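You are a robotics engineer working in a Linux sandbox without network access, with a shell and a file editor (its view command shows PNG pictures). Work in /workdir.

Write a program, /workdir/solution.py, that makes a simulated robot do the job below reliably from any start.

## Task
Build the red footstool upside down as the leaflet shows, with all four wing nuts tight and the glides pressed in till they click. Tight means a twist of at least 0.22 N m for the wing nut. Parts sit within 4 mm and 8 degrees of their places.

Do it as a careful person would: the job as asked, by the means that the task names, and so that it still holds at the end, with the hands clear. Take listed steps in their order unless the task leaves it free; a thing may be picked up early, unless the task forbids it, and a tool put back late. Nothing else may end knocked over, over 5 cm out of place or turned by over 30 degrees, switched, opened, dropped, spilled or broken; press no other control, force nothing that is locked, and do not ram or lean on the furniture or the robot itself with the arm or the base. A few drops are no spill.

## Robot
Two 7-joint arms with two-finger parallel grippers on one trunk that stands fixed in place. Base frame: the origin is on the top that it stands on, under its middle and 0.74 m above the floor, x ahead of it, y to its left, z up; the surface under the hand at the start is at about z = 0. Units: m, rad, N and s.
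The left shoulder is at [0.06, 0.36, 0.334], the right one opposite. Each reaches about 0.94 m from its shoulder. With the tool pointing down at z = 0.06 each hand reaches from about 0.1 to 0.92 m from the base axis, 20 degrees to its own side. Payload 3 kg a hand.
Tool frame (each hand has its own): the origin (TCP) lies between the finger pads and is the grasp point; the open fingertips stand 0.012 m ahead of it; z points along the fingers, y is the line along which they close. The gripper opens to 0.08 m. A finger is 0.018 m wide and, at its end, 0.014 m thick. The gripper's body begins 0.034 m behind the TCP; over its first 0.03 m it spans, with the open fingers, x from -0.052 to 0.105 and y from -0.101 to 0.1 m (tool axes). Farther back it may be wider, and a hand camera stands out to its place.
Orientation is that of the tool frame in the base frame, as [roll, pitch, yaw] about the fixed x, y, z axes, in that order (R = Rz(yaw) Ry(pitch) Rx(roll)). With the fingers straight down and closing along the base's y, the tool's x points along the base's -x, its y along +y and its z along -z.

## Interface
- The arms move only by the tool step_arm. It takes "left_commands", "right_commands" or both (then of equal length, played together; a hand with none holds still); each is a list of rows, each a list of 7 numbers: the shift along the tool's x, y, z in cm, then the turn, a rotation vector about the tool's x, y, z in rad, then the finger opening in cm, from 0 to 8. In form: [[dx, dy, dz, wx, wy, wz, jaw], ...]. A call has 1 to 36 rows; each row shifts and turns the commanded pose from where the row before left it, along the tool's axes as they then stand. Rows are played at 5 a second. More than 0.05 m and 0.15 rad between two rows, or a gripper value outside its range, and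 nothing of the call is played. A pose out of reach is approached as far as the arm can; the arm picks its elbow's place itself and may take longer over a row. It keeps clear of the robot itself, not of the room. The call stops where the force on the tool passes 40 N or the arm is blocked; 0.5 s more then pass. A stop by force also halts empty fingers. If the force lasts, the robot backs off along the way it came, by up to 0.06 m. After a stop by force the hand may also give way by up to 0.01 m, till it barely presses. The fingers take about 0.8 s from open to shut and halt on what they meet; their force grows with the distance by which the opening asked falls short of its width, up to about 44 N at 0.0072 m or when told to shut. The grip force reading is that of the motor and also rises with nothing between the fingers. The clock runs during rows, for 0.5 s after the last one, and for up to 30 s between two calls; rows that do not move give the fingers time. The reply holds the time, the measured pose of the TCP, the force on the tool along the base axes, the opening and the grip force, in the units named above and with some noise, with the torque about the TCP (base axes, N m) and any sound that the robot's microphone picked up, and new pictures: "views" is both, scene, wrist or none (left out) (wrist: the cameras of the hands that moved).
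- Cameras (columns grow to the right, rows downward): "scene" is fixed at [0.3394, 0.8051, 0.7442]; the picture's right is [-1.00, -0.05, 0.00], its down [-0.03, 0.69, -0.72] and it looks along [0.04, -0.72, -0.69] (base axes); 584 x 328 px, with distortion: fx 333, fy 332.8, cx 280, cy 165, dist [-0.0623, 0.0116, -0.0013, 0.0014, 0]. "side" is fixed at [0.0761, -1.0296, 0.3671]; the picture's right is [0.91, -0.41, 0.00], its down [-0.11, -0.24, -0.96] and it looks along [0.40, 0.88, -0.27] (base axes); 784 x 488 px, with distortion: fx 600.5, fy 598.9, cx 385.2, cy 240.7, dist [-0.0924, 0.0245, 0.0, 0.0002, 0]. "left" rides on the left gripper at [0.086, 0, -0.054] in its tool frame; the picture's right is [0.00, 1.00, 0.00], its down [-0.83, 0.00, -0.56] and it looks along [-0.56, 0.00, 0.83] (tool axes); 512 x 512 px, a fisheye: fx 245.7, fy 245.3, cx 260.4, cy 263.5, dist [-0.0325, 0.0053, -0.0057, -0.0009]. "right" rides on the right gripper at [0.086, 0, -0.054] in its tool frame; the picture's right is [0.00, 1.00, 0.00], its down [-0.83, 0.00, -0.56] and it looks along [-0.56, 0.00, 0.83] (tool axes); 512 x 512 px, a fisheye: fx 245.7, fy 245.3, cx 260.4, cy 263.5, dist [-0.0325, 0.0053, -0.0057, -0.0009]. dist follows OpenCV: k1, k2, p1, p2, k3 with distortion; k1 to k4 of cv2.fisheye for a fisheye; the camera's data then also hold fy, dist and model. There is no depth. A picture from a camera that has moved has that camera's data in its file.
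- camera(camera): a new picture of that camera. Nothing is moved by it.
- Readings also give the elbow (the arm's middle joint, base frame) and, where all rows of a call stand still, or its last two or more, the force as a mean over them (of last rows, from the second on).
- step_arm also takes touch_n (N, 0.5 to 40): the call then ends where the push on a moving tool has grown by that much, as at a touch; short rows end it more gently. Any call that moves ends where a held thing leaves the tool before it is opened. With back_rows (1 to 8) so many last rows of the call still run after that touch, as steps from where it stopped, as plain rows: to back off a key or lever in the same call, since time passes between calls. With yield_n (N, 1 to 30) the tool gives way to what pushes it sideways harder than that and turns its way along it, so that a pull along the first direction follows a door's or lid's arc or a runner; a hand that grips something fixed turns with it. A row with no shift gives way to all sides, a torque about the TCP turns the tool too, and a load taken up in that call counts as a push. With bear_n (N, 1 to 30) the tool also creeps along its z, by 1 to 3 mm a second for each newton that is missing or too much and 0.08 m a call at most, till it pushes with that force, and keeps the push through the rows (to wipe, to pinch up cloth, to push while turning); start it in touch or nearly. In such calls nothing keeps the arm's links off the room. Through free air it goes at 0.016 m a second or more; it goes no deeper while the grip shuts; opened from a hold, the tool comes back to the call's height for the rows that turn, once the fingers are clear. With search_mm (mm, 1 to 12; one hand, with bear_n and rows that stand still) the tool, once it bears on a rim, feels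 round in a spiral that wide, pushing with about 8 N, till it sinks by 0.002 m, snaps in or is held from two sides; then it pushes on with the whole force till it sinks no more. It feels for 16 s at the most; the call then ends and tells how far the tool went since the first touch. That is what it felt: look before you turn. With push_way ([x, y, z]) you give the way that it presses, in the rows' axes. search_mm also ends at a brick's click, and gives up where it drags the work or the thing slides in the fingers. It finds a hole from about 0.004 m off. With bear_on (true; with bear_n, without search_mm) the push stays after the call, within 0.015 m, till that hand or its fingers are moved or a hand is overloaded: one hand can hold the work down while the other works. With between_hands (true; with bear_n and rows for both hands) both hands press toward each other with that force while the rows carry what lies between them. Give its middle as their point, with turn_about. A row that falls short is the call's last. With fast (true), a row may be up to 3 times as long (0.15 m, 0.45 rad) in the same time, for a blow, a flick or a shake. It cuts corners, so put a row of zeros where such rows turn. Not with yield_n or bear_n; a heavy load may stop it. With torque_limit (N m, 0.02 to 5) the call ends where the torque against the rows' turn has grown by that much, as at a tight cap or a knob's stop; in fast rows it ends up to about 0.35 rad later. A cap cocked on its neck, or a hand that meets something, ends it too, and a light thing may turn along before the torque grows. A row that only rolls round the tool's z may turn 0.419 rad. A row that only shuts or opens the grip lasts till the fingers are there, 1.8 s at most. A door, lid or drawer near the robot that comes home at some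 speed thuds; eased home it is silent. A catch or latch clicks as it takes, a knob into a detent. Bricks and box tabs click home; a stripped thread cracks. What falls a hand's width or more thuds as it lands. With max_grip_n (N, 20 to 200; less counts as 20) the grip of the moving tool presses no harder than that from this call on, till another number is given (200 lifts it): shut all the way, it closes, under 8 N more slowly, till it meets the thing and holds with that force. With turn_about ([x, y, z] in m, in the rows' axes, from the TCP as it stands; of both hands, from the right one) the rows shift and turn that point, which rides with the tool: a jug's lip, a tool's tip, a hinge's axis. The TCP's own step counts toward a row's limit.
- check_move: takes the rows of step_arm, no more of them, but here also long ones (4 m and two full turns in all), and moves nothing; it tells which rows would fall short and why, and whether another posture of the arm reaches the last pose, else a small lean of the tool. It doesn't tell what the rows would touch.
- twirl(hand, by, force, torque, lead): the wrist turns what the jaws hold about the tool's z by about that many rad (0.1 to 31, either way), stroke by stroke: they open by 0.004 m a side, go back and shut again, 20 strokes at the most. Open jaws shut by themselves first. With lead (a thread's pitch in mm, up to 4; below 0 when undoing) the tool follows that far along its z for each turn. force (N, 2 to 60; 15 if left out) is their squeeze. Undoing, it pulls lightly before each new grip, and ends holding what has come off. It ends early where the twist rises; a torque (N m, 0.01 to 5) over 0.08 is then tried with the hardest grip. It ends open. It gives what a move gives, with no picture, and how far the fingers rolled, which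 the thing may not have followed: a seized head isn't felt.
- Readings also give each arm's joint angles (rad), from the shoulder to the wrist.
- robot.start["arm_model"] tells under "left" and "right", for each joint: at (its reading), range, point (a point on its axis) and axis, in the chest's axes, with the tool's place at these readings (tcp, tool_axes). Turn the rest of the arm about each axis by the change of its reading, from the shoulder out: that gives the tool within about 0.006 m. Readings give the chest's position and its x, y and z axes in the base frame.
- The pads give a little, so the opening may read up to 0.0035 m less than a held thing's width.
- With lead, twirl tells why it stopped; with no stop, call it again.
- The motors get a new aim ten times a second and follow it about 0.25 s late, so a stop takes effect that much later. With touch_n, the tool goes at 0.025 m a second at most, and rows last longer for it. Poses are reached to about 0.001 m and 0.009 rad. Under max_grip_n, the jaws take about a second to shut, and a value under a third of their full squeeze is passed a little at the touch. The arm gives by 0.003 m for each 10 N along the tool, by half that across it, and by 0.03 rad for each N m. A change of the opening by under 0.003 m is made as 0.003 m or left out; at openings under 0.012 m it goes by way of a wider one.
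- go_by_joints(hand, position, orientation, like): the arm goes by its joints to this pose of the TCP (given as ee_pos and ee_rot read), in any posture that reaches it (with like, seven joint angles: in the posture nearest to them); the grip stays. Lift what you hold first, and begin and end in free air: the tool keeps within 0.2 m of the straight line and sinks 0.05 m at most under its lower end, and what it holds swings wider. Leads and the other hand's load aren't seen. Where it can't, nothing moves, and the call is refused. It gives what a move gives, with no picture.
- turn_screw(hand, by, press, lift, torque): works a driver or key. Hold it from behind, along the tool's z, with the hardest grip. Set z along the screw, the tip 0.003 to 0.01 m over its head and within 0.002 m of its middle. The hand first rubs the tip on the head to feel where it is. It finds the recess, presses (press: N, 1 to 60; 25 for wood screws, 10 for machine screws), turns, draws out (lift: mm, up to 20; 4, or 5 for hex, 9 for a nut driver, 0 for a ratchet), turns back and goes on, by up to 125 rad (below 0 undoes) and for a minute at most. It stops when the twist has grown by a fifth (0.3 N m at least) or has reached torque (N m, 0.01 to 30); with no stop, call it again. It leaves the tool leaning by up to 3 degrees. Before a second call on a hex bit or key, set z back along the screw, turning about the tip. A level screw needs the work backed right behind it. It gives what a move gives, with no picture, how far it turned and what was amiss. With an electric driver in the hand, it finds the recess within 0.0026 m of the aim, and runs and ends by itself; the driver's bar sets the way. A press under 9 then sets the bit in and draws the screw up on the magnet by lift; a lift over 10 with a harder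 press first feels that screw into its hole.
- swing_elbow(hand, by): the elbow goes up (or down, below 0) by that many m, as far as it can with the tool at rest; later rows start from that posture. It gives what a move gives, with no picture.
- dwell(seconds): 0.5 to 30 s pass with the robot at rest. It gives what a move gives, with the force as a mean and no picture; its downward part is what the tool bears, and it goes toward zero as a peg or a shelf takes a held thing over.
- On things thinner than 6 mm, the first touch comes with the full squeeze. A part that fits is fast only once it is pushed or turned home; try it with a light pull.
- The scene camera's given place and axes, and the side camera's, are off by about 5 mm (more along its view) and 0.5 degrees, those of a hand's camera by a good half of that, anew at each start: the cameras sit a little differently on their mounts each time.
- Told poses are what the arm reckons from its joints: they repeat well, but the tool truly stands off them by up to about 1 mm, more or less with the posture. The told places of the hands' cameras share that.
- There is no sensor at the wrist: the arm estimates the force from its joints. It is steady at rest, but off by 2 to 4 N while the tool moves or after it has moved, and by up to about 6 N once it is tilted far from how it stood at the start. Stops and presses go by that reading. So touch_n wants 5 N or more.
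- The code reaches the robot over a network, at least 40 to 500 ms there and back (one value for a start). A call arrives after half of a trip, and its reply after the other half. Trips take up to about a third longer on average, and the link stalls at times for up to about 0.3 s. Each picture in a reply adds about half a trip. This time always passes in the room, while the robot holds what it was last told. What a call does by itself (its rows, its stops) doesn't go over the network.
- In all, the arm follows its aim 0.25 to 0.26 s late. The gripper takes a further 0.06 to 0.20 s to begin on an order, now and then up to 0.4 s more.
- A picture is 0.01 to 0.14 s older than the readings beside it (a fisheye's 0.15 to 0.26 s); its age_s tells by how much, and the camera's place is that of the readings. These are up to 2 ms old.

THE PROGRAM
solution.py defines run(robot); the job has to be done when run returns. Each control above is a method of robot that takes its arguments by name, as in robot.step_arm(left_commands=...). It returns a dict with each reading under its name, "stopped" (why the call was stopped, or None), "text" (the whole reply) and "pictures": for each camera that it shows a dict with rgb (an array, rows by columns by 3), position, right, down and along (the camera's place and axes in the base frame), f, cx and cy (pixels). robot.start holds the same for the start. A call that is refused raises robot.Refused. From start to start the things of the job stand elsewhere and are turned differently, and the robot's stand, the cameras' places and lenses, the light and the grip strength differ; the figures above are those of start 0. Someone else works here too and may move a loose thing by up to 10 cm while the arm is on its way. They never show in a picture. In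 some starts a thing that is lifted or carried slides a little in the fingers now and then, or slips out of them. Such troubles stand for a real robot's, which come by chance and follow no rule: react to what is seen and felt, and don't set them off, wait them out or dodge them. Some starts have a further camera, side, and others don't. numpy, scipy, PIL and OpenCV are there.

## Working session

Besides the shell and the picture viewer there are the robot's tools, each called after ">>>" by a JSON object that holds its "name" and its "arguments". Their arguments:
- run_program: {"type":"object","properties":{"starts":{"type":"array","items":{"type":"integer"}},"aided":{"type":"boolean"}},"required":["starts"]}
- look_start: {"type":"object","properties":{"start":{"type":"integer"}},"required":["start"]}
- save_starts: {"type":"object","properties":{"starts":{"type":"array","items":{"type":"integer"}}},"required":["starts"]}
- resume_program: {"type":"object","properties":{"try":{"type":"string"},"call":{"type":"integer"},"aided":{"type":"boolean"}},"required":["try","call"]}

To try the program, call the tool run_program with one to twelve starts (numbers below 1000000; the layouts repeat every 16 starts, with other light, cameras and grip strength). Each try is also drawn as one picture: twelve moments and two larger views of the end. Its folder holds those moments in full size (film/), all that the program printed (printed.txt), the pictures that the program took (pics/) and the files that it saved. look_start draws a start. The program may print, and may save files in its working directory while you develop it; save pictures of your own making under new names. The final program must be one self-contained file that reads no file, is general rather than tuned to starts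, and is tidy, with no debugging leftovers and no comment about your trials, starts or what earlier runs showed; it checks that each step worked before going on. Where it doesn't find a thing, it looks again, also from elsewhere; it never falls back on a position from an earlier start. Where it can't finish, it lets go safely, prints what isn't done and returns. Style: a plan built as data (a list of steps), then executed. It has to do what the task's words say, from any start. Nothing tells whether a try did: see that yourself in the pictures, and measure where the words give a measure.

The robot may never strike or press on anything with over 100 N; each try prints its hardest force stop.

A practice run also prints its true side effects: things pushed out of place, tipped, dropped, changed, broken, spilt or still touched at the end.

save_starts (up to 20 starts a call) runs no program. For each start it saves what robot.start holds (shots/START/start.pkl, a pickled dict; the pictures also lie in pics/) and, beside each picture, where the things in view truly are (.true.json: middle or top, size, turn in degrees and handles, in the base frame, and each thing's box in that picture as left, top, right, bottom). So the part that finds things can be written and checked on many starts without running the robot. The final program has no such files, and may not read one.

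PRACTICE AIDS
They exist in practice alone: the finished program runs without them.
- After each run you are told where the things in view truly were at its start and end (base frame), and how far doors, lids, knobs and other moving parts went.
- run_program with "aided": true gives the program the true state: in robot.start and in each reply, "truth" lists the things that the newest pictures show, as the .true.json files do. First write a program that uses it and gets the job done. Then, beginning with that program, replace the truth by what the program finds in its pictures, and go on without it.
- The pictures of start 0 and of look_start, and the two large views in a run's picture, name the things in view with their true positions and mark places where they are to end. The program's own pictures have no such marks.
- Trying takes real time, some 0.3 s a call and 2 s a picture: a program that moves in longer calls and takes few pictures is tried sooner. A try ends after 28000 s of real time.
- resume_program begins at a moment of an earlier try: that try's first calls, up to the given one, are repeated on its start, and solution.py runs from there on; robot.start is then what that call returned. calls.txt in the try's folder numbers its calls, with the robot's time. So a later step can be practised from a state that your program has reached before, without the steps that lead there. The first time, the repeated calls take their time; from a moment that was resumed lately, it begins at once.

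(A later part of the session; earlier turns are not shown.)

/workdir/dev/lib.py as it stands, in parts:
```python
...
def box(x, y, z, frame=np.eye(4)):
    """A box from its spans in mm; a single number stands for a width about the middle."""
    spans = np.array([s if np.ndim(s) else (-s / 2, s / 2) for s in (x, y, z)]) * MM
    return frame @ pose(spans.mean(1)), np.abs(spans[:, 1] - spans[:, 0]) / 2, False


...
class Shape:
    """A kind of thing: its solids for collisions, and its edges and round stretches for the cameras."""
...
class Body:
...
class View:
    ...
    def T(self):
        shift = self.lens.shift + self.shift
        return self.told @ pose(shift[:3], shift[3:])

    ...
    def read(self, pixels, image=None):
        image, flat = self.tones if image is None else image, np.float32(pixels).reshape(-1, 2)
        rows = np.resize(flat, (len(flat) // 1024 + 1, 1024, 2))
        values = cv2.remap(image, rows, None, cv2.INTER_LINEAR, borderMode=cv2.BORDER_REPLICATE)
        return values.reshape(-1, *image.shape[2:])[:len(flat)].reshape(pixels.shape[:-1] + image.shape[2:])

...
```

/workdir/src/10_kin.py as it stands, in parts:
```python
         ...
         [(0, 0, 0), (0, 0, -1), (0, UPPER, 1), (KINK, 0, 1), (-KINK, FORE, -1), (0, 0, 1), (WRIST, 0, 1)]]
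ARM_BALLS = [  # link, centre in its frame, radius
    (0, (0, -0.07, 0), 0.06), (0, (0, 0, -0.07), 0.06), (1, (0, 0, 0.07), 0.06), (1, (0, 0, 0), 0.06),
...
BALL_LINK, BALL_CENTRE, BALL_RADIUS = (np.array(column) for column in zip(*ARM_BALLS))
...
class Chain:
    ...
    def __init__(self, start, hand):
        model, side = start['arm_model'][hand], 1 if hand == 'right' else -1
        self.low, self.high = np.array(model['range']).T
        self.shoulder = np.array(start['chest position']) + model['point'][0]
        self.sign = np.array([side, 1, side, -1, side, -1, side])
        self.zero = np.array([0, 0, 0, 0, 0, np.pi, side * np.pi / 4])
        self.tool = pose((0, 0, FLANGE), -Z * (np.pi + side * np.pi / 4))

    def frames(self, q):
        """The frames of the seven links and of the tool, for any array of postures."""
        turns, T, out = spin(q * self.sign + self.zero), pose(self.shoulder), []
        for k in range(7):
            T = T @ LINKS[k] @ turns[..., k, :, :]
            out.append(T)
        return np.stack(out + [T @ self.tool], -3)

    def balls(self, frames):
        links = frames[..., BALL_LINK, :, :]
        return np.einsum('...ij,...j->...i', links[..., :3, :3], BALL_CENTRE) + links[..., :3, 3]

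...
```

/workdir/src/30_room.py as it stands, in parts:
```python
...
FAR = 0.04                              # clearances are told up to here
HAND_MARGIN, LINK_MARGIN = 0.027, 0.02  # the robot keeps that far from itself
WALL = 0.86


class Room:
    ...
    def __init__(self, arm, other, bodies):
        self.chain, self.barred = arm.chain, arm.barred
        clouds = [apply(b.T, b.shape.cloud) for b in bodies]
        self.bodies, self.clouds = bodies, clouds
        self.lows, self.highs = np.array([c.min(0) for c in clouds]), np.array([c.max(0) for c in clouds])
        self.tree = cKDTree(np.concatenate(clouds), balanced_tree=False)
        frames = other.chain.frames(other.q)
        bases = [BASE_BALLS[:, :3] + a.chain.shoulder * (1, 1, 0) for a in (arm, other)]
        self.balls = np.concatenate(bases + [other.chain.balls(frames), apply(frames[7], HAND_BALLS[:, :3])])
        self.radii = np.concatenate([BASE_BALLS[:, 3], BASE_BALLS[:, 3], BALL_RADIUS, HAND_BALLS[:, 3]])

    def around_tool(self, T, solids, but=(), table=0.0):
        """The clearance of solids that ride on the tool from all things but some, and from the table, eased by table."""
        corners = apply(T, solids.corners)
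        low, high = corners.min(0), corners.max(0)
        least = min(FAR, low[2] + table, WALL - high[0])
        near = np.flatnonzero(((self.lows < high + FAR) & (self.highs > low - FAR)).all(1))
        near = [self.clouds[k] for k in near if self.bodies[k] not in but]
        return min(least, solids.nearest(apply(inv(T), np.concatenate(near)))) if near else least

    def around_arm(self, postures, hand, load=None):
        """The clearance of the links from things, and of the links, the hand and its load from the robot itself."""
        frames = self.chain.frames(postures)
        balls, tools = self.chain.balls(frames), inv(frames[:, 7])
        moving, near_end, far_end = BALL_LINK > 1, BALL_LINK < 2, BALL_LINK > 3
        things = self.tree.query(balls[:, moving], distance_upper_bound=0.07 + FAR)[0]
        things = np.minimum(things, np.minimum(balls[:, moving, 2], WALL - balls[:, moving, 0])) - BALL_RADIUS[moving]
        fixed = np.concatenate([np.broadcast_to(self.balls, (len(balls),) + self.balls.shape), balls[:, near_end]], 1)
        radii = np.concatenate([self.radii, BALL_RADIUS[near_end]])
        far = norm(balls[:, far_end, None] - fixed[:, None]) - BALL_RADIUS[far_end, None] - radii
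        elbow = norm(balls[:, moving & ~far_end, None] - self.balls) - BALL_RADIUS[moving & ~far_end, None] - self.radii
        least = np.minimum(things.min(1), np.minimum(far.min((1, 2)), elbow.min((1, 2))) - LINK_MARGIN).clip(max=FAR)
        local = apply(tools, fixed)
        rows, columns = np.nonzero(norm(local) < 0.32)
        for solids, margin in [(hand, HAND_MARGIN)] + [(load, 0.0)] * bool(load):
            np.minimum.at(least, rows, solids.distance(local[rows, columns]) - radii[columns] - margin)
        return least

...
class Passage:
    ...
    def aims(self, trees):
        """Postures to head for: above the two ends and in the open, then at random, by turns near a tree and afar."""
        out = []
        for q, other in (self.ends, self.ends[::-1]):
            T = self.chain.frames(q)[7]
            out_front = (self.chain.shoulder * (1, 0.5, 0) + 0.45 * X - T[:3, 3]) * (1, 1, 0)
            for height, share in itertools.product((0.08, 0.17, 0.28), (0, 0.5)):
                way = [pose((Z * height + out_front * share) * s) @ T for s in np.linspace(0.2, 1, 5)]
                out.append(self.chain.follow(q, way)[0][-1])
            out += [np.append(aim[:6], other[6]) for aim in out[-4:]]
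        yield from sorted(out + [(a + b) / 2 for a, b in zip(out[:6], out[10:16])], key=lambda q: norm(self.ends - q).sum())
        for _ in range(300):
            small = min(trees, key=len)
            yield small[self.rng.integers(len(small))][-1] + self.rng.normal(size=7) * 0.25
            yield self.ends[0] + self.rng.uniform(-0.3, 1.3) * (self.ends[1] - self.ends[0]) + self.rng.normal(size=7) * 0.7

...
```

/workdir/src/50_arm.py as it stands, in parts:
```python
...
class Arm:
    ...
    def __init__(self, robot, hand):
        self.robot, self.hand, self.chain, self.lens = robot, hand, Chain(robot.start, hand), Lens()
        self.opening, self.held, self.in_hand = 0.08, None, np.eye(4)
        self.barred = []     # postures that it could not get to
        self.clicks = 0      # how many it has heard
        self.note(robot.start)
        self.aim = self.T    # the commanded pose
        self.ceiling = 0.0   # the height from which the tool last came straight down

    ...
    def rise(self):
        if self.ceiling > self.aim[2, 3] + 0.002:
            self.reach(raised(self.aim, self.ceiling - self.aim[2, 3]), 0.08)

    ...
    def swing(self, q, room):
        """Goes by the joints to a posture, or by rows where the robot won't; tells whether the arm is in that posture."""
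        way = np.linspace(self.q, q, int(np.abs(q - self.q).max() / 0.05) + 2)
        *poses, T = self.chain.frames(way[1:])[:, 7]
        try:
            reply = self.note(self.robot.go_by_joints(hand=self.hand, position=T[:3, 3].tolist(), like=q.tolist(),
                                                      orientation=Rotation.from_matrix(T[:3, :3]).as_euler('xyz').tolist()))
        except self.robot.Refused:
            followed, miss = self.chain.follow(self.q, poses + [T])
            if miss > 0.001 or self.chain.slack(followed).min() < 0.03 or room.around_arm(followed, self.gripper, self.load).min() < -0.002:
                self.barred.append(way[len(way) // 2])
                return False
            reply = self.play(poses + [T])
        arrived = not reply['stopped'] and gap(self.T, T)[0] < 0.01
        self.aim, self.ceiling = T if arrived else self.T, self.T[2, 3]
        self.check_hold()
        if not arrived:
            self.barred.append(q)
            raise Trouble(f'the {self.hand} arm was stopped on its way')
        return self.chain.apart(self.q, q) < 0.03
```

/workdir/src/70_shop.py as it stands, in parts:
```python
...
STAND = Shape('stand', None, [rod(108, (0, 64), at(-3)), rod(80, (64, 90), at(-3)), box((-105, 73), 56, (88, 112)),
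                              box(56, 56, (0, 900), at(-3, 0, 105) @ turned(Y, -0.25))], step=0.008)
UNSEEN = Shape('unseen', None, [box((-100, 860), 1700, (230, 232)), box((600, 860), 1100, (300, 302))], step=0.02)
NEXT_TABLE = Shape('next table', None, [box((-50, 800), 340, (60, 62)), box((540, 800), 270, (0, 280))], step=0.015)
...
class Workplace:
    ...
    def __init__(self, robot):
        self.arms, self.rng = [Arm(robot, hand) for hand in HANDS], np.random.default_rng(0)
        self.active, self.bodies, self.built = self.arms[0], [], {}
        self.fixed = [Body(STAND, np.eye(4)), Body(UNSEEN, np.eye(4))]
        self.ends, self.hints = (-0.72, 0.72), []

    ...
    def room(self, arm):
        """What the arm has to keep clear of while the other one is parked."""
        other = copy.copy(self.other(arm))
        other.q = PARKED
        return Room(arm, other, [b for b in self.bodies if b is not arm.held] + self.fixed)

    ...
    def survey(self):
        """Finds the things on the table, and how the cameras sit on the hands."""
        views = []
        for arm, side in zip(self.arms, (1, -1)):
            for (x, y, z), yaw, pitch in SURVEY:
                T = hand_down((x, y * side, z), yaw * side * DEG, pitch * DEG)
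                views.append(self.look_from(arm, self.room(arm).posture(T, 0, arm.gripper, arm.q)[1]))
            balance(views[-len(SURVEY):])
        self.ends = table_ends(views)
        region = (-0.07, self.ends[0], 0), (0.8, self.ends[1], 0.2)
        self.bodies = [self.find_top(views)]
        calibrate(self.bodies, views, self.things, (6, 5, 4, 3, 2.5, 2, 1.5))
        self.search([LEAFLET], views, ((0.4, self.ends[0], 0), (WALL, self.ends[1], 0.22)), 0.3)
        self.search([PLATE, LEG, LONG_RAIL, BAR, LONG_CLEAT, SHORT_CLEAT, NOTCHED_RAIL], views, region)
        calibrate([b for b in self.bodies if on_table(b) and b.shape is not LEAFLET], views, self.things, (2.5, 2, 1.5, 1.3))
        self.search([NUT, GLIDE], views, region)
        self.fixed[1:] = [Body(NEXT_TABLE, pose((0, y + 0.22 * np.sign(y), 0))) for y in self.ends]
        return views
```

```bash
cd /workdir && cat src/85_nuts.py src/90_plan.py dev/harness.py dev/tail.py; cat dev/t_small.py
```

```text
# ---------------------------------------------------------------- work with an empty hand: the wing nuts and the glides

TIGHT = 0.33       # N m as the arm reckons it, well above what is asked for
AMPLE = 0.44       # N m at which a stroke ends
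STIFFNESS = 0.008  # N m for each degree that a nut turns once it bears
WRIST_GIVE = 0.03  # rad for each N m
# Ways to take the wings, above the hub or on it: the tool's height (mm) and pitch, and how far the wings lag behind
# the jaws when these are shut and may lag when they are open (degrees).
BITES = [(24.3, 0, 0, 54), (18, 0, 27, 54), (19, 10, 25, 51), (19, -10, 25, 51), (20, 20, 23, 45), (21, 30, 21, 39)]


class Chore(NamedTuple):
    cost: float
    opening: float
    poses: list


def orbit(centre, yaw, pitch):
    """Twelve tool poses that take the shut fingertips clockwise round an upright axis, while the hand sways above them."""
    level, out = hand_down(centre, yaw), []
    for way in apply(turned(Z, 15 * DEG), ring(12)):
        aside = np.sign(way) * (0.009, 0.014, 0) + 0.0098 * way
        out.append(level @ pose(aside, np.cross(Z, aside) / 0.16) @ turned(Y, pitch) @ pose(-0.012 * Z))
    return out


def cranks(foot):
    return [Chore(abs(pitch) / 30, 0, orbit(foot + Z * (0.011 + abs(pitch) * 1e-4), yaw * DEG, pitch * DEG))
            for yaw in range(0, 360, 6) for pitch in (0, 10, 20, -15)]


def strokes(foot, wings, twist):
    """Turns of the hand that drive the wings on from this twist: the jaws shut on them from ahead, and then sweep on."""
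    out = []
    for (height, pitch, lag, most), ahead, half, sweep in itertools.product(BITES, range(6, 79, 3), (0, 180), (0, 12, 24, 36)):
        by_tips = ahead > most
        shut = 0 if by_tips else ahead - lag
        if shut + sweep > 4 and twist + shut * STIFFNESS < AMPLE + 0.2 and not (by_tips and pitch):
            poses = [hand_down(foot + Z * height * MM, wings + (half - ahead - k) * DEG, pitch * DEG) for k in range(0, sweep + 1, 12)]
            short = max(0, AMPLE + 0.05 - twist - (shut + sweep) * STIFFNESS)
            cost = abs(pitch) / 60 + ramp(np.abs(ahead - 30), 15, 30) + 7 * short + by_tips * (2 + ahead / 40)
            out.append(Chore(cost, 0.042, poses))
    return out


class Fitter(Builder):
    """Tightens and presses home what has been set in."""

    def prepare(self, chores, seat):
        """Picks a cheap chore that a hand has room for, and brings that hand above its first pose."""
        rooms, but, best = {arm: self.room(arm) for arm in self.arms}, [self.built[seat]], (np.inf,)
        low = [b for b in self.bodies if b.shape is not LEG]
        for chore in sorted(chores, key=lambda c: c.cost):
            if chore.cost + 0.3 > best[0]:
                break
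            solids, first, room = hand_solids(chore.opening), chore.poses[0], rooms[self.active]
            if any(room.around_tool(T, solids, but) < 0.003 for T in chore.poses[::-1]):
                continue
            from_legs = min(room.around_tool(T, solids, low) for T in chore.poses)
            cost = chore.cost + 3 * max(0, 1 - from_legs / 0.012) ** 2 + room.shaft(first, seat.high, solids, but)
            for arm, room in rooms.items() if cost < best[0] else ():
                strain, q = room.posture(first, seat.high, solids, arm.q)
                total = cost + strain + 0.4 * (arm is not self.active) + sum(np.less(gap(first, T), (0.05, 0.3)).all() for T in self.mishaps)
                if total < best[0]:
                    way, miss = arm.chain.follow(q, [raised(first, seat.high / 2)] + chore.poses)
                    if miss < 0.001 and arm.chain.slack(way).min() > 0.04 and room.around_arm(way, solids).min() > 0.002:
                        best = total, arm, chore, q
        if len(best) == 1:
            raise Trouble(f'no hand has room at the {seat.shape.name}')
        _, arm, chore, q = best
        arm.fingers(chore.opening)
        self.travel(arm, q)
        return arm, chore

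    def foot(self, seat):
        """Where a wing nut stands once it is tight."""
        return apply(self.target(seat), Z * (CAUGHT + CLEAT_FOOT + CLEAT_RISE - LOW_STUD) * MM)

    def see_nut(self, arm, seat):
        """Looks how far a wing nut is on its stud, and how its wings stand."""
        nut, view = self.built[seat], self.look(arm)
        self.see_base(seat, view)
        others, T = [b for b in self.things if b is not nut], self.target(seat)
        T = raised(T, np.clip(nut.T[2, 3], self.foot(seat)[2], T[2, 3]) - T[2, 3])
        seen = max((fit(Body(NUT, T @ turned(Z, a * DEG)), [view], others, leeway((0.6, 0.6, 2), (0.5, 0.5, 8)))
                    for a in range(0, 180, 20)), key=lambda b: b.score)
        nut.T, nut.score = seen.T, seen.score
        if seen.score < 0.25:
            raise Trouble('the wing nut is not to be seen on its stud')

    def close_in(self, arm, seat, poses, foot):
        """Comes down close over poses that were planned for a nut's foot, and gives them for where that is now."""
        if arm.T[2, 3] > poses[0][2, 3] + 0.05:
            self.see_base(seat, self.look(arm))
            arm.reach(raised(pose(self.foot(seat) - foot) @ poses[0], arm.aim[2, 3] - poses[0][2, 3]))
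        arm.feel(raised(pose(self.foot(seat) - foot) @ poses[0], 0.03))
        self.see_nut(arm, seat)
        return [pose(self.foot(seat) - foot) @ T for T in poses]

    def spin_down(self, seat):
        """Spins a wing nut down its stud with the fingertips, till it stalls twice at one place."""
        foot = self.foot(seat)
        arm, chore = self.prepare(cranks(foot), seat)
        for _ in range(8):
            poses = self.close_in(arm, seat, chore.poses, foot)
            wings = self.built[seat].T[:3, 0]
            ways = unit(np.array([apply(T, 0.012 * Z) for T in poses]) - self.foot(seat))
            k, stalls = np.abs(ways @ wings).argmin(), 0
            arm.feel(raised(poses[k], 0.03))
            arm.feel(poses[k])
            while stalls < 2 and arm.play([poses[(k + j) % 12] for j in range(1, 37 if not stalls else 5)], touch_n=10)['stopped']:
                k, stalls = np.argmin([gap(T, arm.aim)[0] for T in poses]) - 1, stalls + 1
                arm.move(poses[k], 0.03)
            arm.reach(raised(arm.aim, 0.03), 0.05)
            if stalls == 2:
                self.see_nut(arm, seat)
                return arm.rise()
        raise Trouble('the wing nut does not come down')

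    @staticmethod
    def twist(arm, T, count):
        """The torque about the upright at this pose, from so many readings of the torque and of how far the wrist gives."""
        readings = []
        for _ in range(count):
            arm.play([T] * 3)
            readings += [arm.torque[2], rotvec(arm.T @ inv(T))[2] / WRIST_GIVE]
        return np.mean(readings)

    def stroke(self, seat, before):
        """Turns a wing nut on by its wings, till it is tight or there is no more room; gives the twist that it took."""
        foot = self.foot(seat)
        arm, chore = self.prepare(strokes(foot, yaw_of(self.built[seat].T), before), seat)
        poses = self.close_in(arm, seat, chore.poses, foot)
        wings = yaw_of(self.built[seat].T)
        arm.feel(poses[0])

        idle, twists = self.twist(arm, poses[0], 2), [0]
        arm.fingers(0)
        for T in poses[:1] + [between(A, B, s) for A, B in zip(poses, poses[1:]) for s in (1 / 3, 2 / 3, 1)]:
            twists.append(self.twist(arm, T, 1) - idle)
            if np.mean(twists[-2:]) > AMPLE:
                break
        loaded = self.twist(arm, T, 3)
        arm.fingers(chore.opening)
        idle = self.twist(arm, T, 3)
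        arm.reach(raised(arm.aim, 0.03), 0.05)
        self.see_nut(arm, seat)
        arm.rise()
        if wrap(wings - yaw_of(self.built[seat].T) - 60 * DEG, np.pi) < -57 * DEG:
            self.mishaps.append(poses[0])
        return loaded - idle

    def tighten(self, seats):
        seat, twist = seats[0], 0
        for attempt in range(8):
            if self.built[seat].T[2, 3] > self.foot(seat)[2] + 0.002 or (attempt % 3 == 2 and twist < 0.1):
                self.spin_down(seat)
            twist = self.stroke(seat, max(twist, 0.05))
            if twist > TIGHT:
                return seat
        raise Trouble('the wing nut does not get tight')

    def press(self, seats):
        """Presses a glide home with the shut fingertips, unless it has clicked already."""
        seat = seats[0]
        if seat not in self.clicked:
            head = apply(self.target(seat), Z * (GLIDE_TOP * MM + 0.012))
            arm, chore = self.prepare([Chore(0, 0, [hand_down(head, yaw * DEG)]) for yaw in ROUND], seat)
            before, clicks = self.target(seat), arm.clicks
            self.see_base(seat, self.look(arm))
            goal = pose((self.target(seat) - before)[:3, 3]) @ chore.poses[0]
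            arm.feel(raised(goal, 0.008))
            arm.move(raised(goal, -0.016), 0.006, touch_n=32)
            arm.rise()
            if arm.clicks == clicks:
                raise Trouble('the glide did not click')
        return seat


# ---------------------------------------------------------------- the plan

class Step(NamedTuple):
    """Its action does the work at one of the targets that are left, checks it, and gives that target."""
    words: str
    action: object
    targets: list


PLAN = [
    Step('find the top and the parts', Fitter.lay_out, [TOP]),
    Step('set the legs into the sockets, slots inward', Fitter.set_in, LEG_SEATS),
    Step('slide the long rails into the slots', Fitter.set_in, LONG_RAIL_SEATS),
    Step('slide the notched rails into the slots, notch up', Fitter.set_in, NOTCHED_RAIL_SEATS),
    Step('lay the long cleat over its studs', Fitter.set_in, LONG_CLEAT_SEATS),
    Step('lay the short cleat over its studs', Fitter.set_in, SHORT_CLEAT_SEATS),
    Step('start the wing nuts on the studs', Fitter.set_in, NUT_SEATS),
    Step('tighten the wing nuts', Fitter.tighten, NUT_SEATS),
    Step('set the glides into the legs', Fitter.set_in, GLIDE_SEATS),
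    Step('press the glides till they click', Fitter.press, GLIDE_SEATS),
]
LAST_STEP = Step('take the hands clear', Fitter.stand_back, [PARKED])
PATIENCE = 8  # how much trouble one step may meet


def carry_out(shop, step):
    """Does a step, with a new start after each trouble; tells whether it is done."""
    left = list(step.targets)
    for _ in range(len(left) + PATIENCE):
        try:
            if shop.upset:
                shop.recover()
            done = step.action(shop, left)
            left = [target for target in left if target is not done]
        except Trouble as trouble:
            print(f'{step.words}: {trouble}')
            shop.upset = True
        if not left:
            return True
    return False


def run(robot):
    shop = Fitter(robot)
    undone = list(itertools.dropwhile(lambda step: carry_out(shop, step), PLAN))
    if not carry_out(shop, LAST_STEP):
        undone.append(LAST_STEP)
    print('Not done: ' + '; '.join(step.words for step in undone) if undone else 'The footstool is built.')


# ======== dev harness
import pickle, time, io, traceback
np.set_printoptions(precision=2, suppress=True, linewidth=200)
LOGF = open('log.txt', 'w', buffering=1)
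def SAY(*a): print(*a, file=LOGF)
def NOTE(what, body, before, axes=None):
    s = strayed(body, before); R = (before if axes is None else axes)[:3, :3]
    SAY(f'  {what} {body.shape.name} score {body.score:.2f} at', body.T[:3, 3] / MM, f'yaw {yaw_of(body.T) / DEG:.1f} tilt {np.arccos(body.T[2, 2].clip(-1, 1)) / DEG:.1f} moved', s[:3] @ R / MM, s[3:] @ R / DEG)
LIMIT, MAX_TROUBLES, TROUBLES = 2700, 9, [0]
class Abort(Exception): pass
class Spy:
    def __init__(s, robot, calls=0): s.r, s.start, s.Refused, s.calls, s.last = robot, robot.start, robot.Refused, calls, robot.start
    @staticmethod
    def peak(): import resource; return resource.getrusage(resource.RUSAGE_SELF).ru_maxrss // 1024
    def __getattr__(s, name):
        def call(**k):
            s.calls += 1
            if s.last.get('time', 0) > LIMIT or TROUBLES[0] > MAX_TROUBLES: raise Abort('dev cap')
            hand = k.get('hand') or ('left' if 'left_commands' in k else 'right')
            opts = {a: (len(b) if a.endswith('commands') else b) for a, b in k.items() if a not in ('position', 'orientation', 'like', 'hand') and b != 'none'}
            try: r = getattr(s.r, name)(**k)
            except s.r.Refused as e:
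                SAY(f'#{s.calls} {name} REFUSED', e, np.array(s.last[hand + '_joint angles']), np.array(k.get('like', 0))); raise
            if hand + '_ee_pos' in r:
                s.last = r
                if 'like' in k and np.abs(np.array(r[hand + '_joint angles']) - k['like'])[[1, 3, 5]].max() > 0.08: SAY('  OTHER POSTURE', np.array(r[hand + '_joint angles']), np.array(k['like']))
                extra = [l for l in r['text'].split('\n') if l and not l.startswith(('time', 'left_', 'right_', 'chest', 'left joints allow', 'right joints allow', 'stopped'))]
                SAY(f'#{s.calls} t{r["time"]:.1f} {hand[0]} {name[:7]}', ' '.join(f'{a[:5]}={b}' for a, b in opts.items()), 'p', np.array(r[hand + '_ee_pos']) / MM, 'F', np.array(r[hand + '_contact_force']).round(1), 'M', np.array(r[hand + '_ft_torque']),
                    f'w{r[hand + "_gripper_width"] / MM:.1f} g{r[hand + "_grip_force"]}', (r['stopped'] or '').split('; the commanded')[0].replace('the force on the tool changed by as much as was asked', 'TOUCH'), ' | '.join(extra)[:400])
            return r
        return call
SHAPES = {k: v for k, v in globals().items() if isinstance(v, Shape)}
SHAPES.update({f'{k}{i}': s for k, v in list(globals().items()) if k.endswith('_SEATS') for i, s in enumerate(v)})
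def save(shop, name, extra=None):
    ids = {id(v): k for k, v in SHAPES.items()}; spy = shop.arms[0].robot
    class P(pickle.Pickler):
        def persistent_id(s, o):
            if o is spy: return 'robot'
            if isinstance(o, type) and o.__module__ == Body.__module__: return 'class ' + o.__name__
            return ids.get(id(o))
    with open(f'{name}.pkl', 'wb') as f: P(f).dump((spy.calls, shop, extra))
    SAY(f'== saved {name} at call {spy.calls}, cpu {time.process_time():.0f} t{spy.last.get("time", 0):.0f} mem {Spy.peak()}')
def restore(robot, path):
    spy = Spy(robot)
    class U(pickle.Unpickler):
        def persistent_load(s, k): return spy if k == 'robot' else globals()[k[6:]] if k.startswith('class ') else SHAPES[k]
    spy.calls, shop, extra = U(open(path, 'rb')).load()
    for arm in shop.arms:
        if arm.hand + '_ee_pos' in robot.start: arm.note(robot.start)
        vars(arm).setdefault('aim', arm.T); vars(arm).setdefault('refused', [])
    return shop, extra
_look = Workplace.look
def look_and_keep(self, arm, *a, **k):
    view = _look(self, arm, *a, **k); view.call = arm.robot.calls
    tones, view.tones = view.tones, None
    keep = copy.copy(view); keep.lens = copy.deepcopy(view.lens); view.tones = tones
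    pickle.dump(({k: v for k, v in vars(keep).items() if k not in ('lens', 'hand')}, keep.lens.shift, keep.lens.gains, arm.width, arm.hand, [(b.shape.name, b.T, b is arm.held, b in self.built.values()) for b in self.bodies]), open(f'v{view.call}.pkl', 'wb'))
    return view
Workplace.look = look_and_keep
def wrap_method(cls, name, fn):
    old = getattr(cls, name)
    setattr(cls, name, lambda self, *a, **k: fn(old, self, *a, **k))
def _refit(old, self, body, views, *lee):
    seen = old(self, body, views, *lee)
    NOTE('held' if body is self.active.held else 'refit', seen, body.T, self.active.T if body is self.active.held else None); return seen
wrap_method(Workplace, 'refit', _refit)
def describe(m):
    g, s = m.grasp.T, m.goal.site
    return f"{m.arm.hand[0]}{m.cost:.1f} x{g[0,3]*1000:.0f} z{g[2,3]*1000:.0f} p{np.degrees(np.arctan2(g[2,0],-g[2,2])):.0f} w{m.grasp.width*1000:.0f}" + (f' d{s.drop*1000:.0f}' if s.drop else '') + (' from ' + str((m.start.site.T[:3, 3] / MM).round()) if m.start else ' held') + ('' if s.seat else f' SPOT tilt{np.degrees(np.arccos(s.T[2,2].clip(-1,1))):.0f}') + ' to ' + str((s.T[:3, 3] / MM).round())
def _choose(old, self, seats):
    t = time.process_time(); m = old(self, seats); SAY(f'-- choose {seats[0].shape.name}: {describe(m)} ({time.process_time() - t:.1f}s)'); return m
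wrap_method(Builder, 'choose', _choose)
def _prepare(old, self, chores, seat):
    t = time.process_time(); arm, c = old(self, chores, seat); T = inv(self.top.T) @ c.poses[0]
    SAY(f'-- prepare {arm.hand[0]}{c.cost:.1f} y{np.degrees(np.arctan2(-T[1,1],T[0,1])):.0f} p{np.degrees(np.arcsin(T[2,0])):.0f} n{len(c.poses)} h{(c.poses[0][2,3] - self.target(seat)[2,3]) * 1000 + 6:.0f} ({time.process_time() - t:.1f}s)'); return arm, c
wrap_method(Fitter, 'prepare', _prepare)
def _see_nut(old, self, arm, seat):
    before = self.built[seat].T
    try: return old(self, arm, seat)
    finally: NOTE('nut', self.built[seat], before)
wrap_method(Fitter, 'see_nut', _see_nut)
def _search(old, self, shapes, views, region, *a):
    known = list(self.bodies); old(self, shapes, views, region, *a)
    for b in self.bodies:
        if b not in known: NOTE('found', b, b.T)
    SAY('  hints', [(h.shape.name, (h.middle / MM).round().tolist(), round(h.score, 2)) for h in self.hints][:6])
wrap_method(Workplace, 'search', _search)
def _review(old, self, place, *a): SAY('-- review', place / MM); return old(self, place, *a)
wrap_method(Workplace, 'review', _review)
_trouble = Trouble.__init__
def _told(self, *a): _trouble(self, *a); TROUBLES[0] += 1; SAY('!! TROUBLE', *a, '<', ' '.join(f.name for f in traceback.extract_stack()[-6:-1]))
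Trouble.__init__ = _told
def _turn_to_slots(leg, views, others, bias=0.0, old=turn_to_slots):
    before = leg.T; sure = old(leg, views, others, bias); SAY(f'  slots sure {sure:.2f} turned {gap(before, leg.T)[1] / DEG:.0f} bias {bias} at', leg.middle / MM); return sure
turn_to_slots = _turn_to_slots
def dev_run(robot, resume=None, stop=None):
    """resume: checkpoint path; stop: index of the last plan step"""
    try:
        shop, (first, left) = restore(robot, resume) if resume else (Fitter(Spy(robot)), (0, None))
        for k, step in list(enumerate(PLAN + [LAST_STEP]))[first:None if stop is None else stop + 1]:
            def action(shop, left, k=k, step=step):
                done = getattr(Fitter, step.action.__name__ if step.action.__name__ != '<lambda>' else step.action.name)(shop, left)
                rest = [i for i, t in enumerate(step.targets) if any(t is l for l in left) and t is not done]
                save(shop, f's{k}_{len(step.targets) - len(rest)}', (k, rest) if rest else (k + 1, None)); return done
            targets = [step.targets[i] for i in left] if k == first and left else step.targets
            if not carry_out(shop, Step(step.words, action, targets)):
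                print('FAILED', step.words); save(shop, 'failed', (k, None)); carry_out(shop, LAST_STEP); return
        print('DONE', Spy.peak())
    except Abort: print('ABORTED in', step.words); save(shop, 'failed', (k, None))
    except Exception:
        SAY(traceback.format_exc()); print('CRASH', traceback.format_exc()[-600:])
def _see_held(old, self, arm, view, *a, **k):
    before = arm.held.T; old(self, arm, view, *a, **k); s = strayed(arm.held, before)
    if norm(s[:3]) > 0.002 or norm(s[3:]) > 0.035: SAY('  SLID', s[:3] @ arm.T[:3, :3] / MM, s[3:] @ arm.T[:3, :3] / DEG)
wrap_method(Builder, 'see_held', _see_held)
def _wiggle(old, self, arm, goal, seat, stage):
    ok = old(self, arm, goal, seat, stage)
    SAY(f'  wiggle {stage / MM:.1f} {ok} ends', apply(inv(self.target(seat)) @ twins(arm.held)[0], np.outer((-1, 1), X * seat.shape.cloud[:, 0].max())).ravel() / MM); return ok
wrap_method(Builder, 'wiggle_in', _wiggle)
def _stroke(old, self, seat, before):
    w = yaw_of(self.built[seat].T); r = old(self, seat, before)
    SAY(f'-- stroke from {before:.2f} to {r:.2f}, wings advanced {wrap(w - yaw_of(self.built[seat].T) - 1, np.pi) / DEG + 57.3:.0f}'); return r
wrap_method(Fitter, 'stroke', _stroke)
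def _twist(arm, T, count):
    readings = []
    for _ in range(count):
        arm.play([T] * 3); readings.append([arm.torque[2], rotvec(arm.T @ inv(T))[2] / WRIST_GIVE])
    SAY('  twist', count, np.mean(readings, 0), f'w{arm.width / MM:.1f}'); return np.mean(readings)
Fitter.twist = staticmethod(_twist)
def _see_top(old, self, views):
    before = self.top.T; r = old(self, views); s = strayed(self.top, before)
    SAY(f'  top {r} at', self.top.T[:3, 3] / MM, 'moved', s[:3] / MM, f'{s[5] / DEG:.1f}'); return r
wrap_method(Workplace, 'see_top', _see_top)

def run(robot):
    dev_run(robot)
import sys; sys.path.insert(0,'/workdir/dev')
from vv import *
def rests_fit(shape, place, views, others, step=30):
    out=[]
    for k,rest in enumerate(RESTS[shape]):
        best=None
        for yaw in range(0,360,step) if abs(rest[2,2])<0.99 or shape is not GLIDE else [0]:
            T=pose((*place[:2],0),Z*yaw*DEG)@pose(apply(rest,shape.middle)*(-1,-1,0))@rest
            b=fit(Body(shape,T),views,others,leeway((3,3,0.1),(0.05,0.05,10)))
            if best is None or b.score>best.score: best=b
        out.append(best)
    return out
if __name__=='__main__':
  for calls,place in (((1046,1048,1050),(0.595,-0.436)),((1034,1036,1038),(0.595,-0.436)),((1018,1020,1022),(0.598,-0.432)),((1016,),(0.598,-0.432)),((1025,),(0.598,-0.432)),((1027,),(0.598,-0.432)),((945,),(0.285,0.197)),((947,),(0.285,0.197))):
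    vs=[loadv('032_start18',c) for c in calls]; views=[v for v,_ in vs]; others=[b for b in vs[0][1] if b.shape is not GLIDE]
    t=time.time(); r=rests_fit(GLIDE,np.array(place),views,others)
    print(calls,[f'{b.score:.2f} {(b.middle*1000).round()}' for b in r],f'{time.time()-t:.1f}s')
    if len(calls)>1:
        h=Hull(views,'white',others,((*(np.array(place)-0.3),0),(*(np.array(place)+0.3),0.26)))
        near=h.points[norm(h.points[:,:2]-place)<0.03]; print('   hull',len(h.points),len(near),near.mean(0) if len(near) else '')
        for rests in [[r] for r in RESTS[GLIDE]]+[None]:
            P=h.propose(GLIDE,PROBES[GLIDE],rests,np.random.default_rng(0)); print('     ',[(k,(apply(T,GLIDE.middle)*1000).round().tolist()) for k,T in enumerate(P) if norm(T[:2,3]-place)<0.04],len(P))
```

```bash
cd /workdir && cp -r src src_old_1350 && python3 - <<'EOF'
import re
def sub(path, old, new, count=1):
    s = open(path).read()
    assert s.count(old) >= 1, (path, old)
    open(path, 'w').write(s.replace(old, new, count))

# joint ranges for planning
sub('src/10_kin.py', "        self.low, self.high = np.array(model['range']).T\n",
    "        self.low, self.high = np.array(model['range']).T.clip(-TURN_LIMITS, TURN_LIMITS)\n")
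sub('src/10_kin.py', "ARM_BALLS = [", "TURN_LIMITS = np.array([2.6, 9, 2.1, 9, 9, 9, 9])  # they keep the arm from reaching backwards and from rolling over\nARM_BALLS = [")

# walls
sub('src/30_room.py', "WALL = 0.86\n", "WALL, BACK_WALL = 0.86, -0.36\n")
sub('src/30_room.py', "least = min(FAR, low[2] + table, WALL - high[0])", "least = min(FAR, low[2] + table, WALL - high[0], low[0] - BACK_WALL)")
sub('src/30_room.py', """        things = np.minimum(things, np.minimum(balls[:, moving, 2], WALL - balls[:, moving, 0])) - BALL_RADIUS[moving]
""", """        x, _, z = np.moveaxis(balls[:, moving], -1, 0)
        things = np.min([things, z, WALL - x, x - BACK_WALL], 0) - BALL_RADIUS[moving]
""")
sub('src/30_room.py', "self.chain, self.barred = arm.chain, arm.barred\n", "self.chain, self.barred, self.trail = arm.chain, arm.barred, arm.trail\n")
sub('src/30_room.py', '''"""Postures to head for: above the two ends and in the open, then at random, by turns near a tree and afar."""''',
    '''"""Postures to head for: above the two ends and in the open, back the way the arm came, and then at random."""''')
sub('src/30_room.py', "        for _ in range(300):\n            small", "        yield from self.room.trail[:-9:-1]\n        for _ in range(300):\n            small")
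sub('src/50_arm.py', "        self.clicks = 0 ", "        self.trail = []      # postures that it has gone through\n        self.clicks = 0 ")
sub('src/50_arm.py', "        *poses, T = self.chain.frames(way[1:])[:, 7]\n", "        *poses, T = self.chain.frames(way[1:])[:, 7]\n        self.trail.append(self.q)\n")

sub('src/70_shop.py', "UNSEEN = Shape", "HEAD = Shape('head', None, [box((-400, -20), 260, (760, 1250))], step=0.02)\nUNSEEN = Shape")
sub('src/70_shop.py', "self.fixed = [Body(STAND, np.eye(4)), Body(UNSEEN, np.eye(4))]", "self.fixed = [Body(shape, np.eye(4)) for shape in (STAND, HEAD, UNSEEN)]")
sub('src/70_shop.py', "self.fixed[1:] = [Body(NEXT_TABLE", "self.fixed[2:] = [Body(NEXT_TABLE")
sub('src/70_shop.py', """        views = []
        for arm, side in zip(self.arms, (1, -1)):
""", """        views = []
        for arm in self.arms:
            arm.ceiling = 0.36
            arm.rise()
        for arm, side in zip(self.arms, (1, -1)):
""")
EOF
./build.sh && cat dev/t_plan.py dev/both.sh dev/fake.py dev/ck.py dev/vv.py && cat dev/t_why.py
```

```text
import sys; sys.path.insert(0,'/workdir/dev')
from dv import *
BYNAME={s.name:s for s in STOCK}
class FakeRobot:
    def __init__(s,n): s.start=pickle.load(open(f'/workdir/shots/{n%16}/start.pkl','rb'))
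def swing(arm,q,room=None):
    arm.q=q; arm.T=arm.aim=arm.chain.frames(q)[7]; arm.swings=getattr(arm,'swings',0)+1
    if arm.held: arm.held.T=arm.T@arm.in_hand
    return True
def fingers(arm,o): arm.opening=o; arm.width=o
Arm.swing=swing; Arm.fingers=fingers
def shop_of(n):
    shop=Fitter(FakeRobot(n))
    shop.bodies=[Body(BYNAME[k],T,s) for k,T,s in pickle.load(open(f'/workdir/data/found{n}.pkl','rb'))]
    shop.fixed[1:]=[Body(NEXT_TABLE, pose((0, y + 0.22 * np.sign(y), 0))) for y in (-0.72,0.72)]
    for a in shop.arms: a.swing(PARKED)
    return shop
def describe(m):
    g=m.grasp.T; s=m.goal.site
    return f"{m.arm.hand[0]}{m.cost:.1f} x{g[0,3]*1000:.0f} z{g[2,3]*1000:.0f} p{np.degrees(np.arctan2(g[2,0],-g[2,2])):.0f}"+(f' d{s.drop*1000:.0f}' if s.drop else '')+('' if s.seat else f' SPOT tilt{np.degrees(np.arccos(s.T[2,2].clip(-1,1))):.0f} z{s.T[2,3]*1000:.0f}')
def do(shop,m):
    arm,b=m.arm,m.start.site.body; b.T=m.start.site.T
    arm.fingers(m.grasp.width+SPARE); shop.travel(arm,m.start.posture)
    arm.fingers(m.grasp.width); arm.held,arm.in_hand=b,inv(m.grasp.T); b.T=arm.T@arm.in_hand
    try: shop.travel(arm,m.goal.posture)
    finally:
        arm.held=None; b.T=m.goal.site.T; arm.fingers(m.grasp.width+LET_GO)
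        if m.goal.site.seat: shop.built[m.goal.site.seat]=b
def fill(shop,seats,force=True):
    out=[]
    for _ in range(len(seats)+4):
        free=[s for s in seats if s not in shop.built]
        if not free: break
        try:
            m=shop.choose(free); out.append(describe(m)); do(shop,m)
        except Trouble as e:
            loose=shop.loose(seats[0].shape)
            out.append(f'!!{e} {[b.T[:3,3].round(2).tolist() for b in loose]}')
            if free[0] not in shop.built:
                b=loose[0] if loose else Body(seats[0].shape,np.eye(4)); b.T=shop.target(free[0]); shop.built[free[0]]=b
                if not loose: shop.bodies.append(b)
    return out
def chore(shop,chores,seat):
    try:
        arm,c=shop.prepare(chores,seat); T=inv(shop.top.T)@c.poses[0]
        return f'{arm.hand[0]}{c.cost:.1f} y{np.degrees(np.arctan2(-T[1,1],T[0,1])):.0f} p{np.degrees(np.arcsin(T[2,0])):.0f} n{len(c.poses)}'
    except Trouble as e: return f'!!{e}'
if __name__=='__main__':
  for n in map(int,sys.argv[1:]):
    shop=shop_of(n); print('layout',n)
    for step in PLAN[1:]:
        t=time.time()
        if step.action is Fitter.set_in: out=fill(shop,step.targets)
        elif step.action is Fitter.tighten:
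            out=[]
            for s in step.targets:
                foot=shop.foot(s); out.append(chore(shop,cranks(foot),s)); shop.built[s].T[2,3]=foot[2]
                out.append(chore(shop,strokes(foot,shop.rng.uniform(0,3.14),0.1),s))
        else: out=[chore(shop,[Chore(0,0,[hand_down(apply(shop.target(s),Z*(GLIDE_TOP*MM+0.012)),y*DEG)]) for y in ROUND],s) for s in step.targets]
        print(f'  {step.targets[0].shape.name} {time.time()-t:.0f}s:',' | '.join(out),flush=True)
#!/bin/bash
# both.sh script.py : runs it on the 16 layouts in two halves
cd /workdir/dev; export OMP_NUM_THREADS=1
timeout ${T:-570} python3 $1 0 1 2 3 4 5 6 7 > /tmp/a.txt 2>&1 & timeout ${T:-570} python3 $1 8 9 10 11 12 13 14 15 > /tmp/b.txt 2>&1; wait; cat /tmp/a.txt /tmp/b.txt
import pickle, sys, numpy as np, importlib.util
from scipy.spatial.transform import Rotation
sp=importlib.util.spec_from_file_location('sol','/workdir/solution.py'); S=importlib.util.module_from_spec(sp); sys.modules['sol']=S; sp.loader.exec_module(S)
class Fake:
    class Refused(Exception): pass
    def __init__(s,n): s.start=pickle.load(open(f'/workdir/shots/{n}/start.pkl','rb')); s.r=dict(s.start)
    def go_by_joints(s,hand,position,orientation,like):
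        s.r={**s.r,hand+'_ee_pos':position,hand+'_ee_rot':orientation,hand+'_joint angles':like}; return s.r
    def dwell(s,seconds): return s.r
    def camera(s,camera): return s.r
if __name__=='__main__': S.run(Fake(int(sys.argv[1])))
import sys; sys.path.insert(0,'/workdir/dev')
from dv import *
import glob
SHAPES = {k: v for k, v in vars(lib).items() if isinstance(v, Shape)}
SHAPES.update({f'{k}{i}': s for k, v in list(vars(lib).items()) if k.endswith('_SEATS') for i, s in enumerate(v)})
def ck(run,name):
    class U(pickle.Unpickler):
        def persistent_load(s, k): return None if k == 'robot' else vars(lib)[k[6:]] if k.startswith('class ') else SHAPES[k]
    calls,shop,extra=U(open(glob.glob(f'/workdir/runs/{run}*/{name}.pkl')[0],'rb')).load()
    for a in shop.arms: vars(a).setdefault('aim', a.T); vars(a).setdefault('refused', [])
    return shop
import sys; sys.path.insert(0,'/workdir/dev')
from dv import *
BY={s.name:s for s in vars(lib).values() if isinstance(s,Shape)}
def loadv(run,call,lenses=None):
    import glob
    d,shift,gains,width,hand,bodies=pickle.load(open(glob.glob(f'/workdir/runs/{run}*/v{call}.pkl')[0],'rb'))
    v=View.__new__(View); vars(v).update(d); v.lens=Lens(shift,gains) if lenses is None else lenses.setdefault(hand,Lens(shift,gains))
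    v.hand=Solids(p for p in hand_solids(width).pieces if p[0][0,3]<0.03).moved(v.tool); v.develop(); v.side=hand; v.width=width
    bs=[Body(BY[n],T) for n,T,h,b in bodies]
    for b,(n,T,h,bu) in zip(bs,bodies): b.held,b.built=h,bu
    return v,bs
if __name__=='__main__':
    # vv.py run zoom overlay(0/1) calls...   (call or call:x:y:size crop)
    run,zoom,ov=sys.argv[1],float(sys.argv[2]),int(sys.argv[3]); ims=[]
    for c in sys.argv[4:]:
        c=c.split(':'); v,bs=loadv(run,c[0]); z=zoom if len(c)==1 else zoom*512/int(c[3])
        im=draw(v,bs if ov else [],zoom=z)
        if len(c)>1: x,y,s=(int(float(k)*z) for k in c[1:]); im=im[max(0,y-s//2):y+s//2,max(0,x-s//2):x+s//2]
        cv2.putText(im,c[0],(3,14),0,0.5,(255,255,0)); ims.append(im)
    mont(ims,'/workdir/pics/tmp.png',min(len(ims),3 if len(ims)!=4 else 2))
import sys; sys.path.insert(0,'/workdir/dev')
from t_plan import *
def upto(n,shape,near):
    shop=shop_of(n)
    for step in PLAN[1:]:
        if step.action is not Fitter.set_in: continue
        sh=step.targets[0].shape; loose=shop.loose(sh)
        if sh is shape:
            body=min(loose,key=lambda b:norm(b.T[:2,3]-near)); loose=[b for b in loose if b is not body]
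        for s,b in zip(step.targets,loose): b.T=shop.target(s); shop.built[s]=b
        if sh is shape: return shop,body,[s for s in step.targets if s not in shop.built]
def why(shop,body):
    pl=shop.planner([body]); acc=pl.first
    for a,arm in enumerate(shop.arms):
        idx=np.argwhere(np.isfinite(acc.cost[a])); idx=idx[np.argsort(acc.cost[a][tuple(idx.T)])][:150]; res={}
        for g,s in idx:
            T=acc.sites[s].T@pl.grasps[g].T; room=pl.rooms[arm]; hand=hand_solids(pl.grasps[g].width+SPARE)
            if acc.work_out(a,g,s)==1: k='shaft'
            elif np.isfinite(acc.cost[a,g,s]): k='ok'
            else:
                qs=arm.chain.postures(T,48); qs=qs[arm.chain.slack(qs)>0.06]
                k='noIK' if not len(qs) else 'arm%d'%(10*round(room.around_arm(qs,hand).max()*100))
            res[k]=res.get(k,0)+1
        print('   ',arm.hand,len(idx),res)
if __name__=='__main__':
  for n,shape,near in [(1,SHORT_CLEAT,(.19,-.31)),(3,LEG,(.5,.1)),(3,SHORT_CLEAT,(.05,-.21)),(6,GLIDE,(.24,.34)),(10,SHORT_CLEAT,(.19,-.29)),(12,LEG,(.44,.25)),(12,NUT,(.18,.39)),(12,GLIDE,(.18,.27)),(15,NUT,(.14,-.25))]:
    shop,body,free=upto(n,shape,np.array(near)); print(n,shape.name,body.T[:3,3],'yaw',round(yaw_of(body.T)/DEG),'z',body.T[:3,2],'top',shop.top.T[:2,3],round(yaw_of(shop.top.T)/DEG), [(b.shape.name,round(b.shape.solids.distance(apply(inv(b.T)@body.T,body.shape.cloud)).min()*1000)) for b in shop.things if b is not body and b.shape.solids.distance(apply(inv(b.T)@body.T,body.shape.cloud)).min()<0.05])
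    why(shop,body)
```

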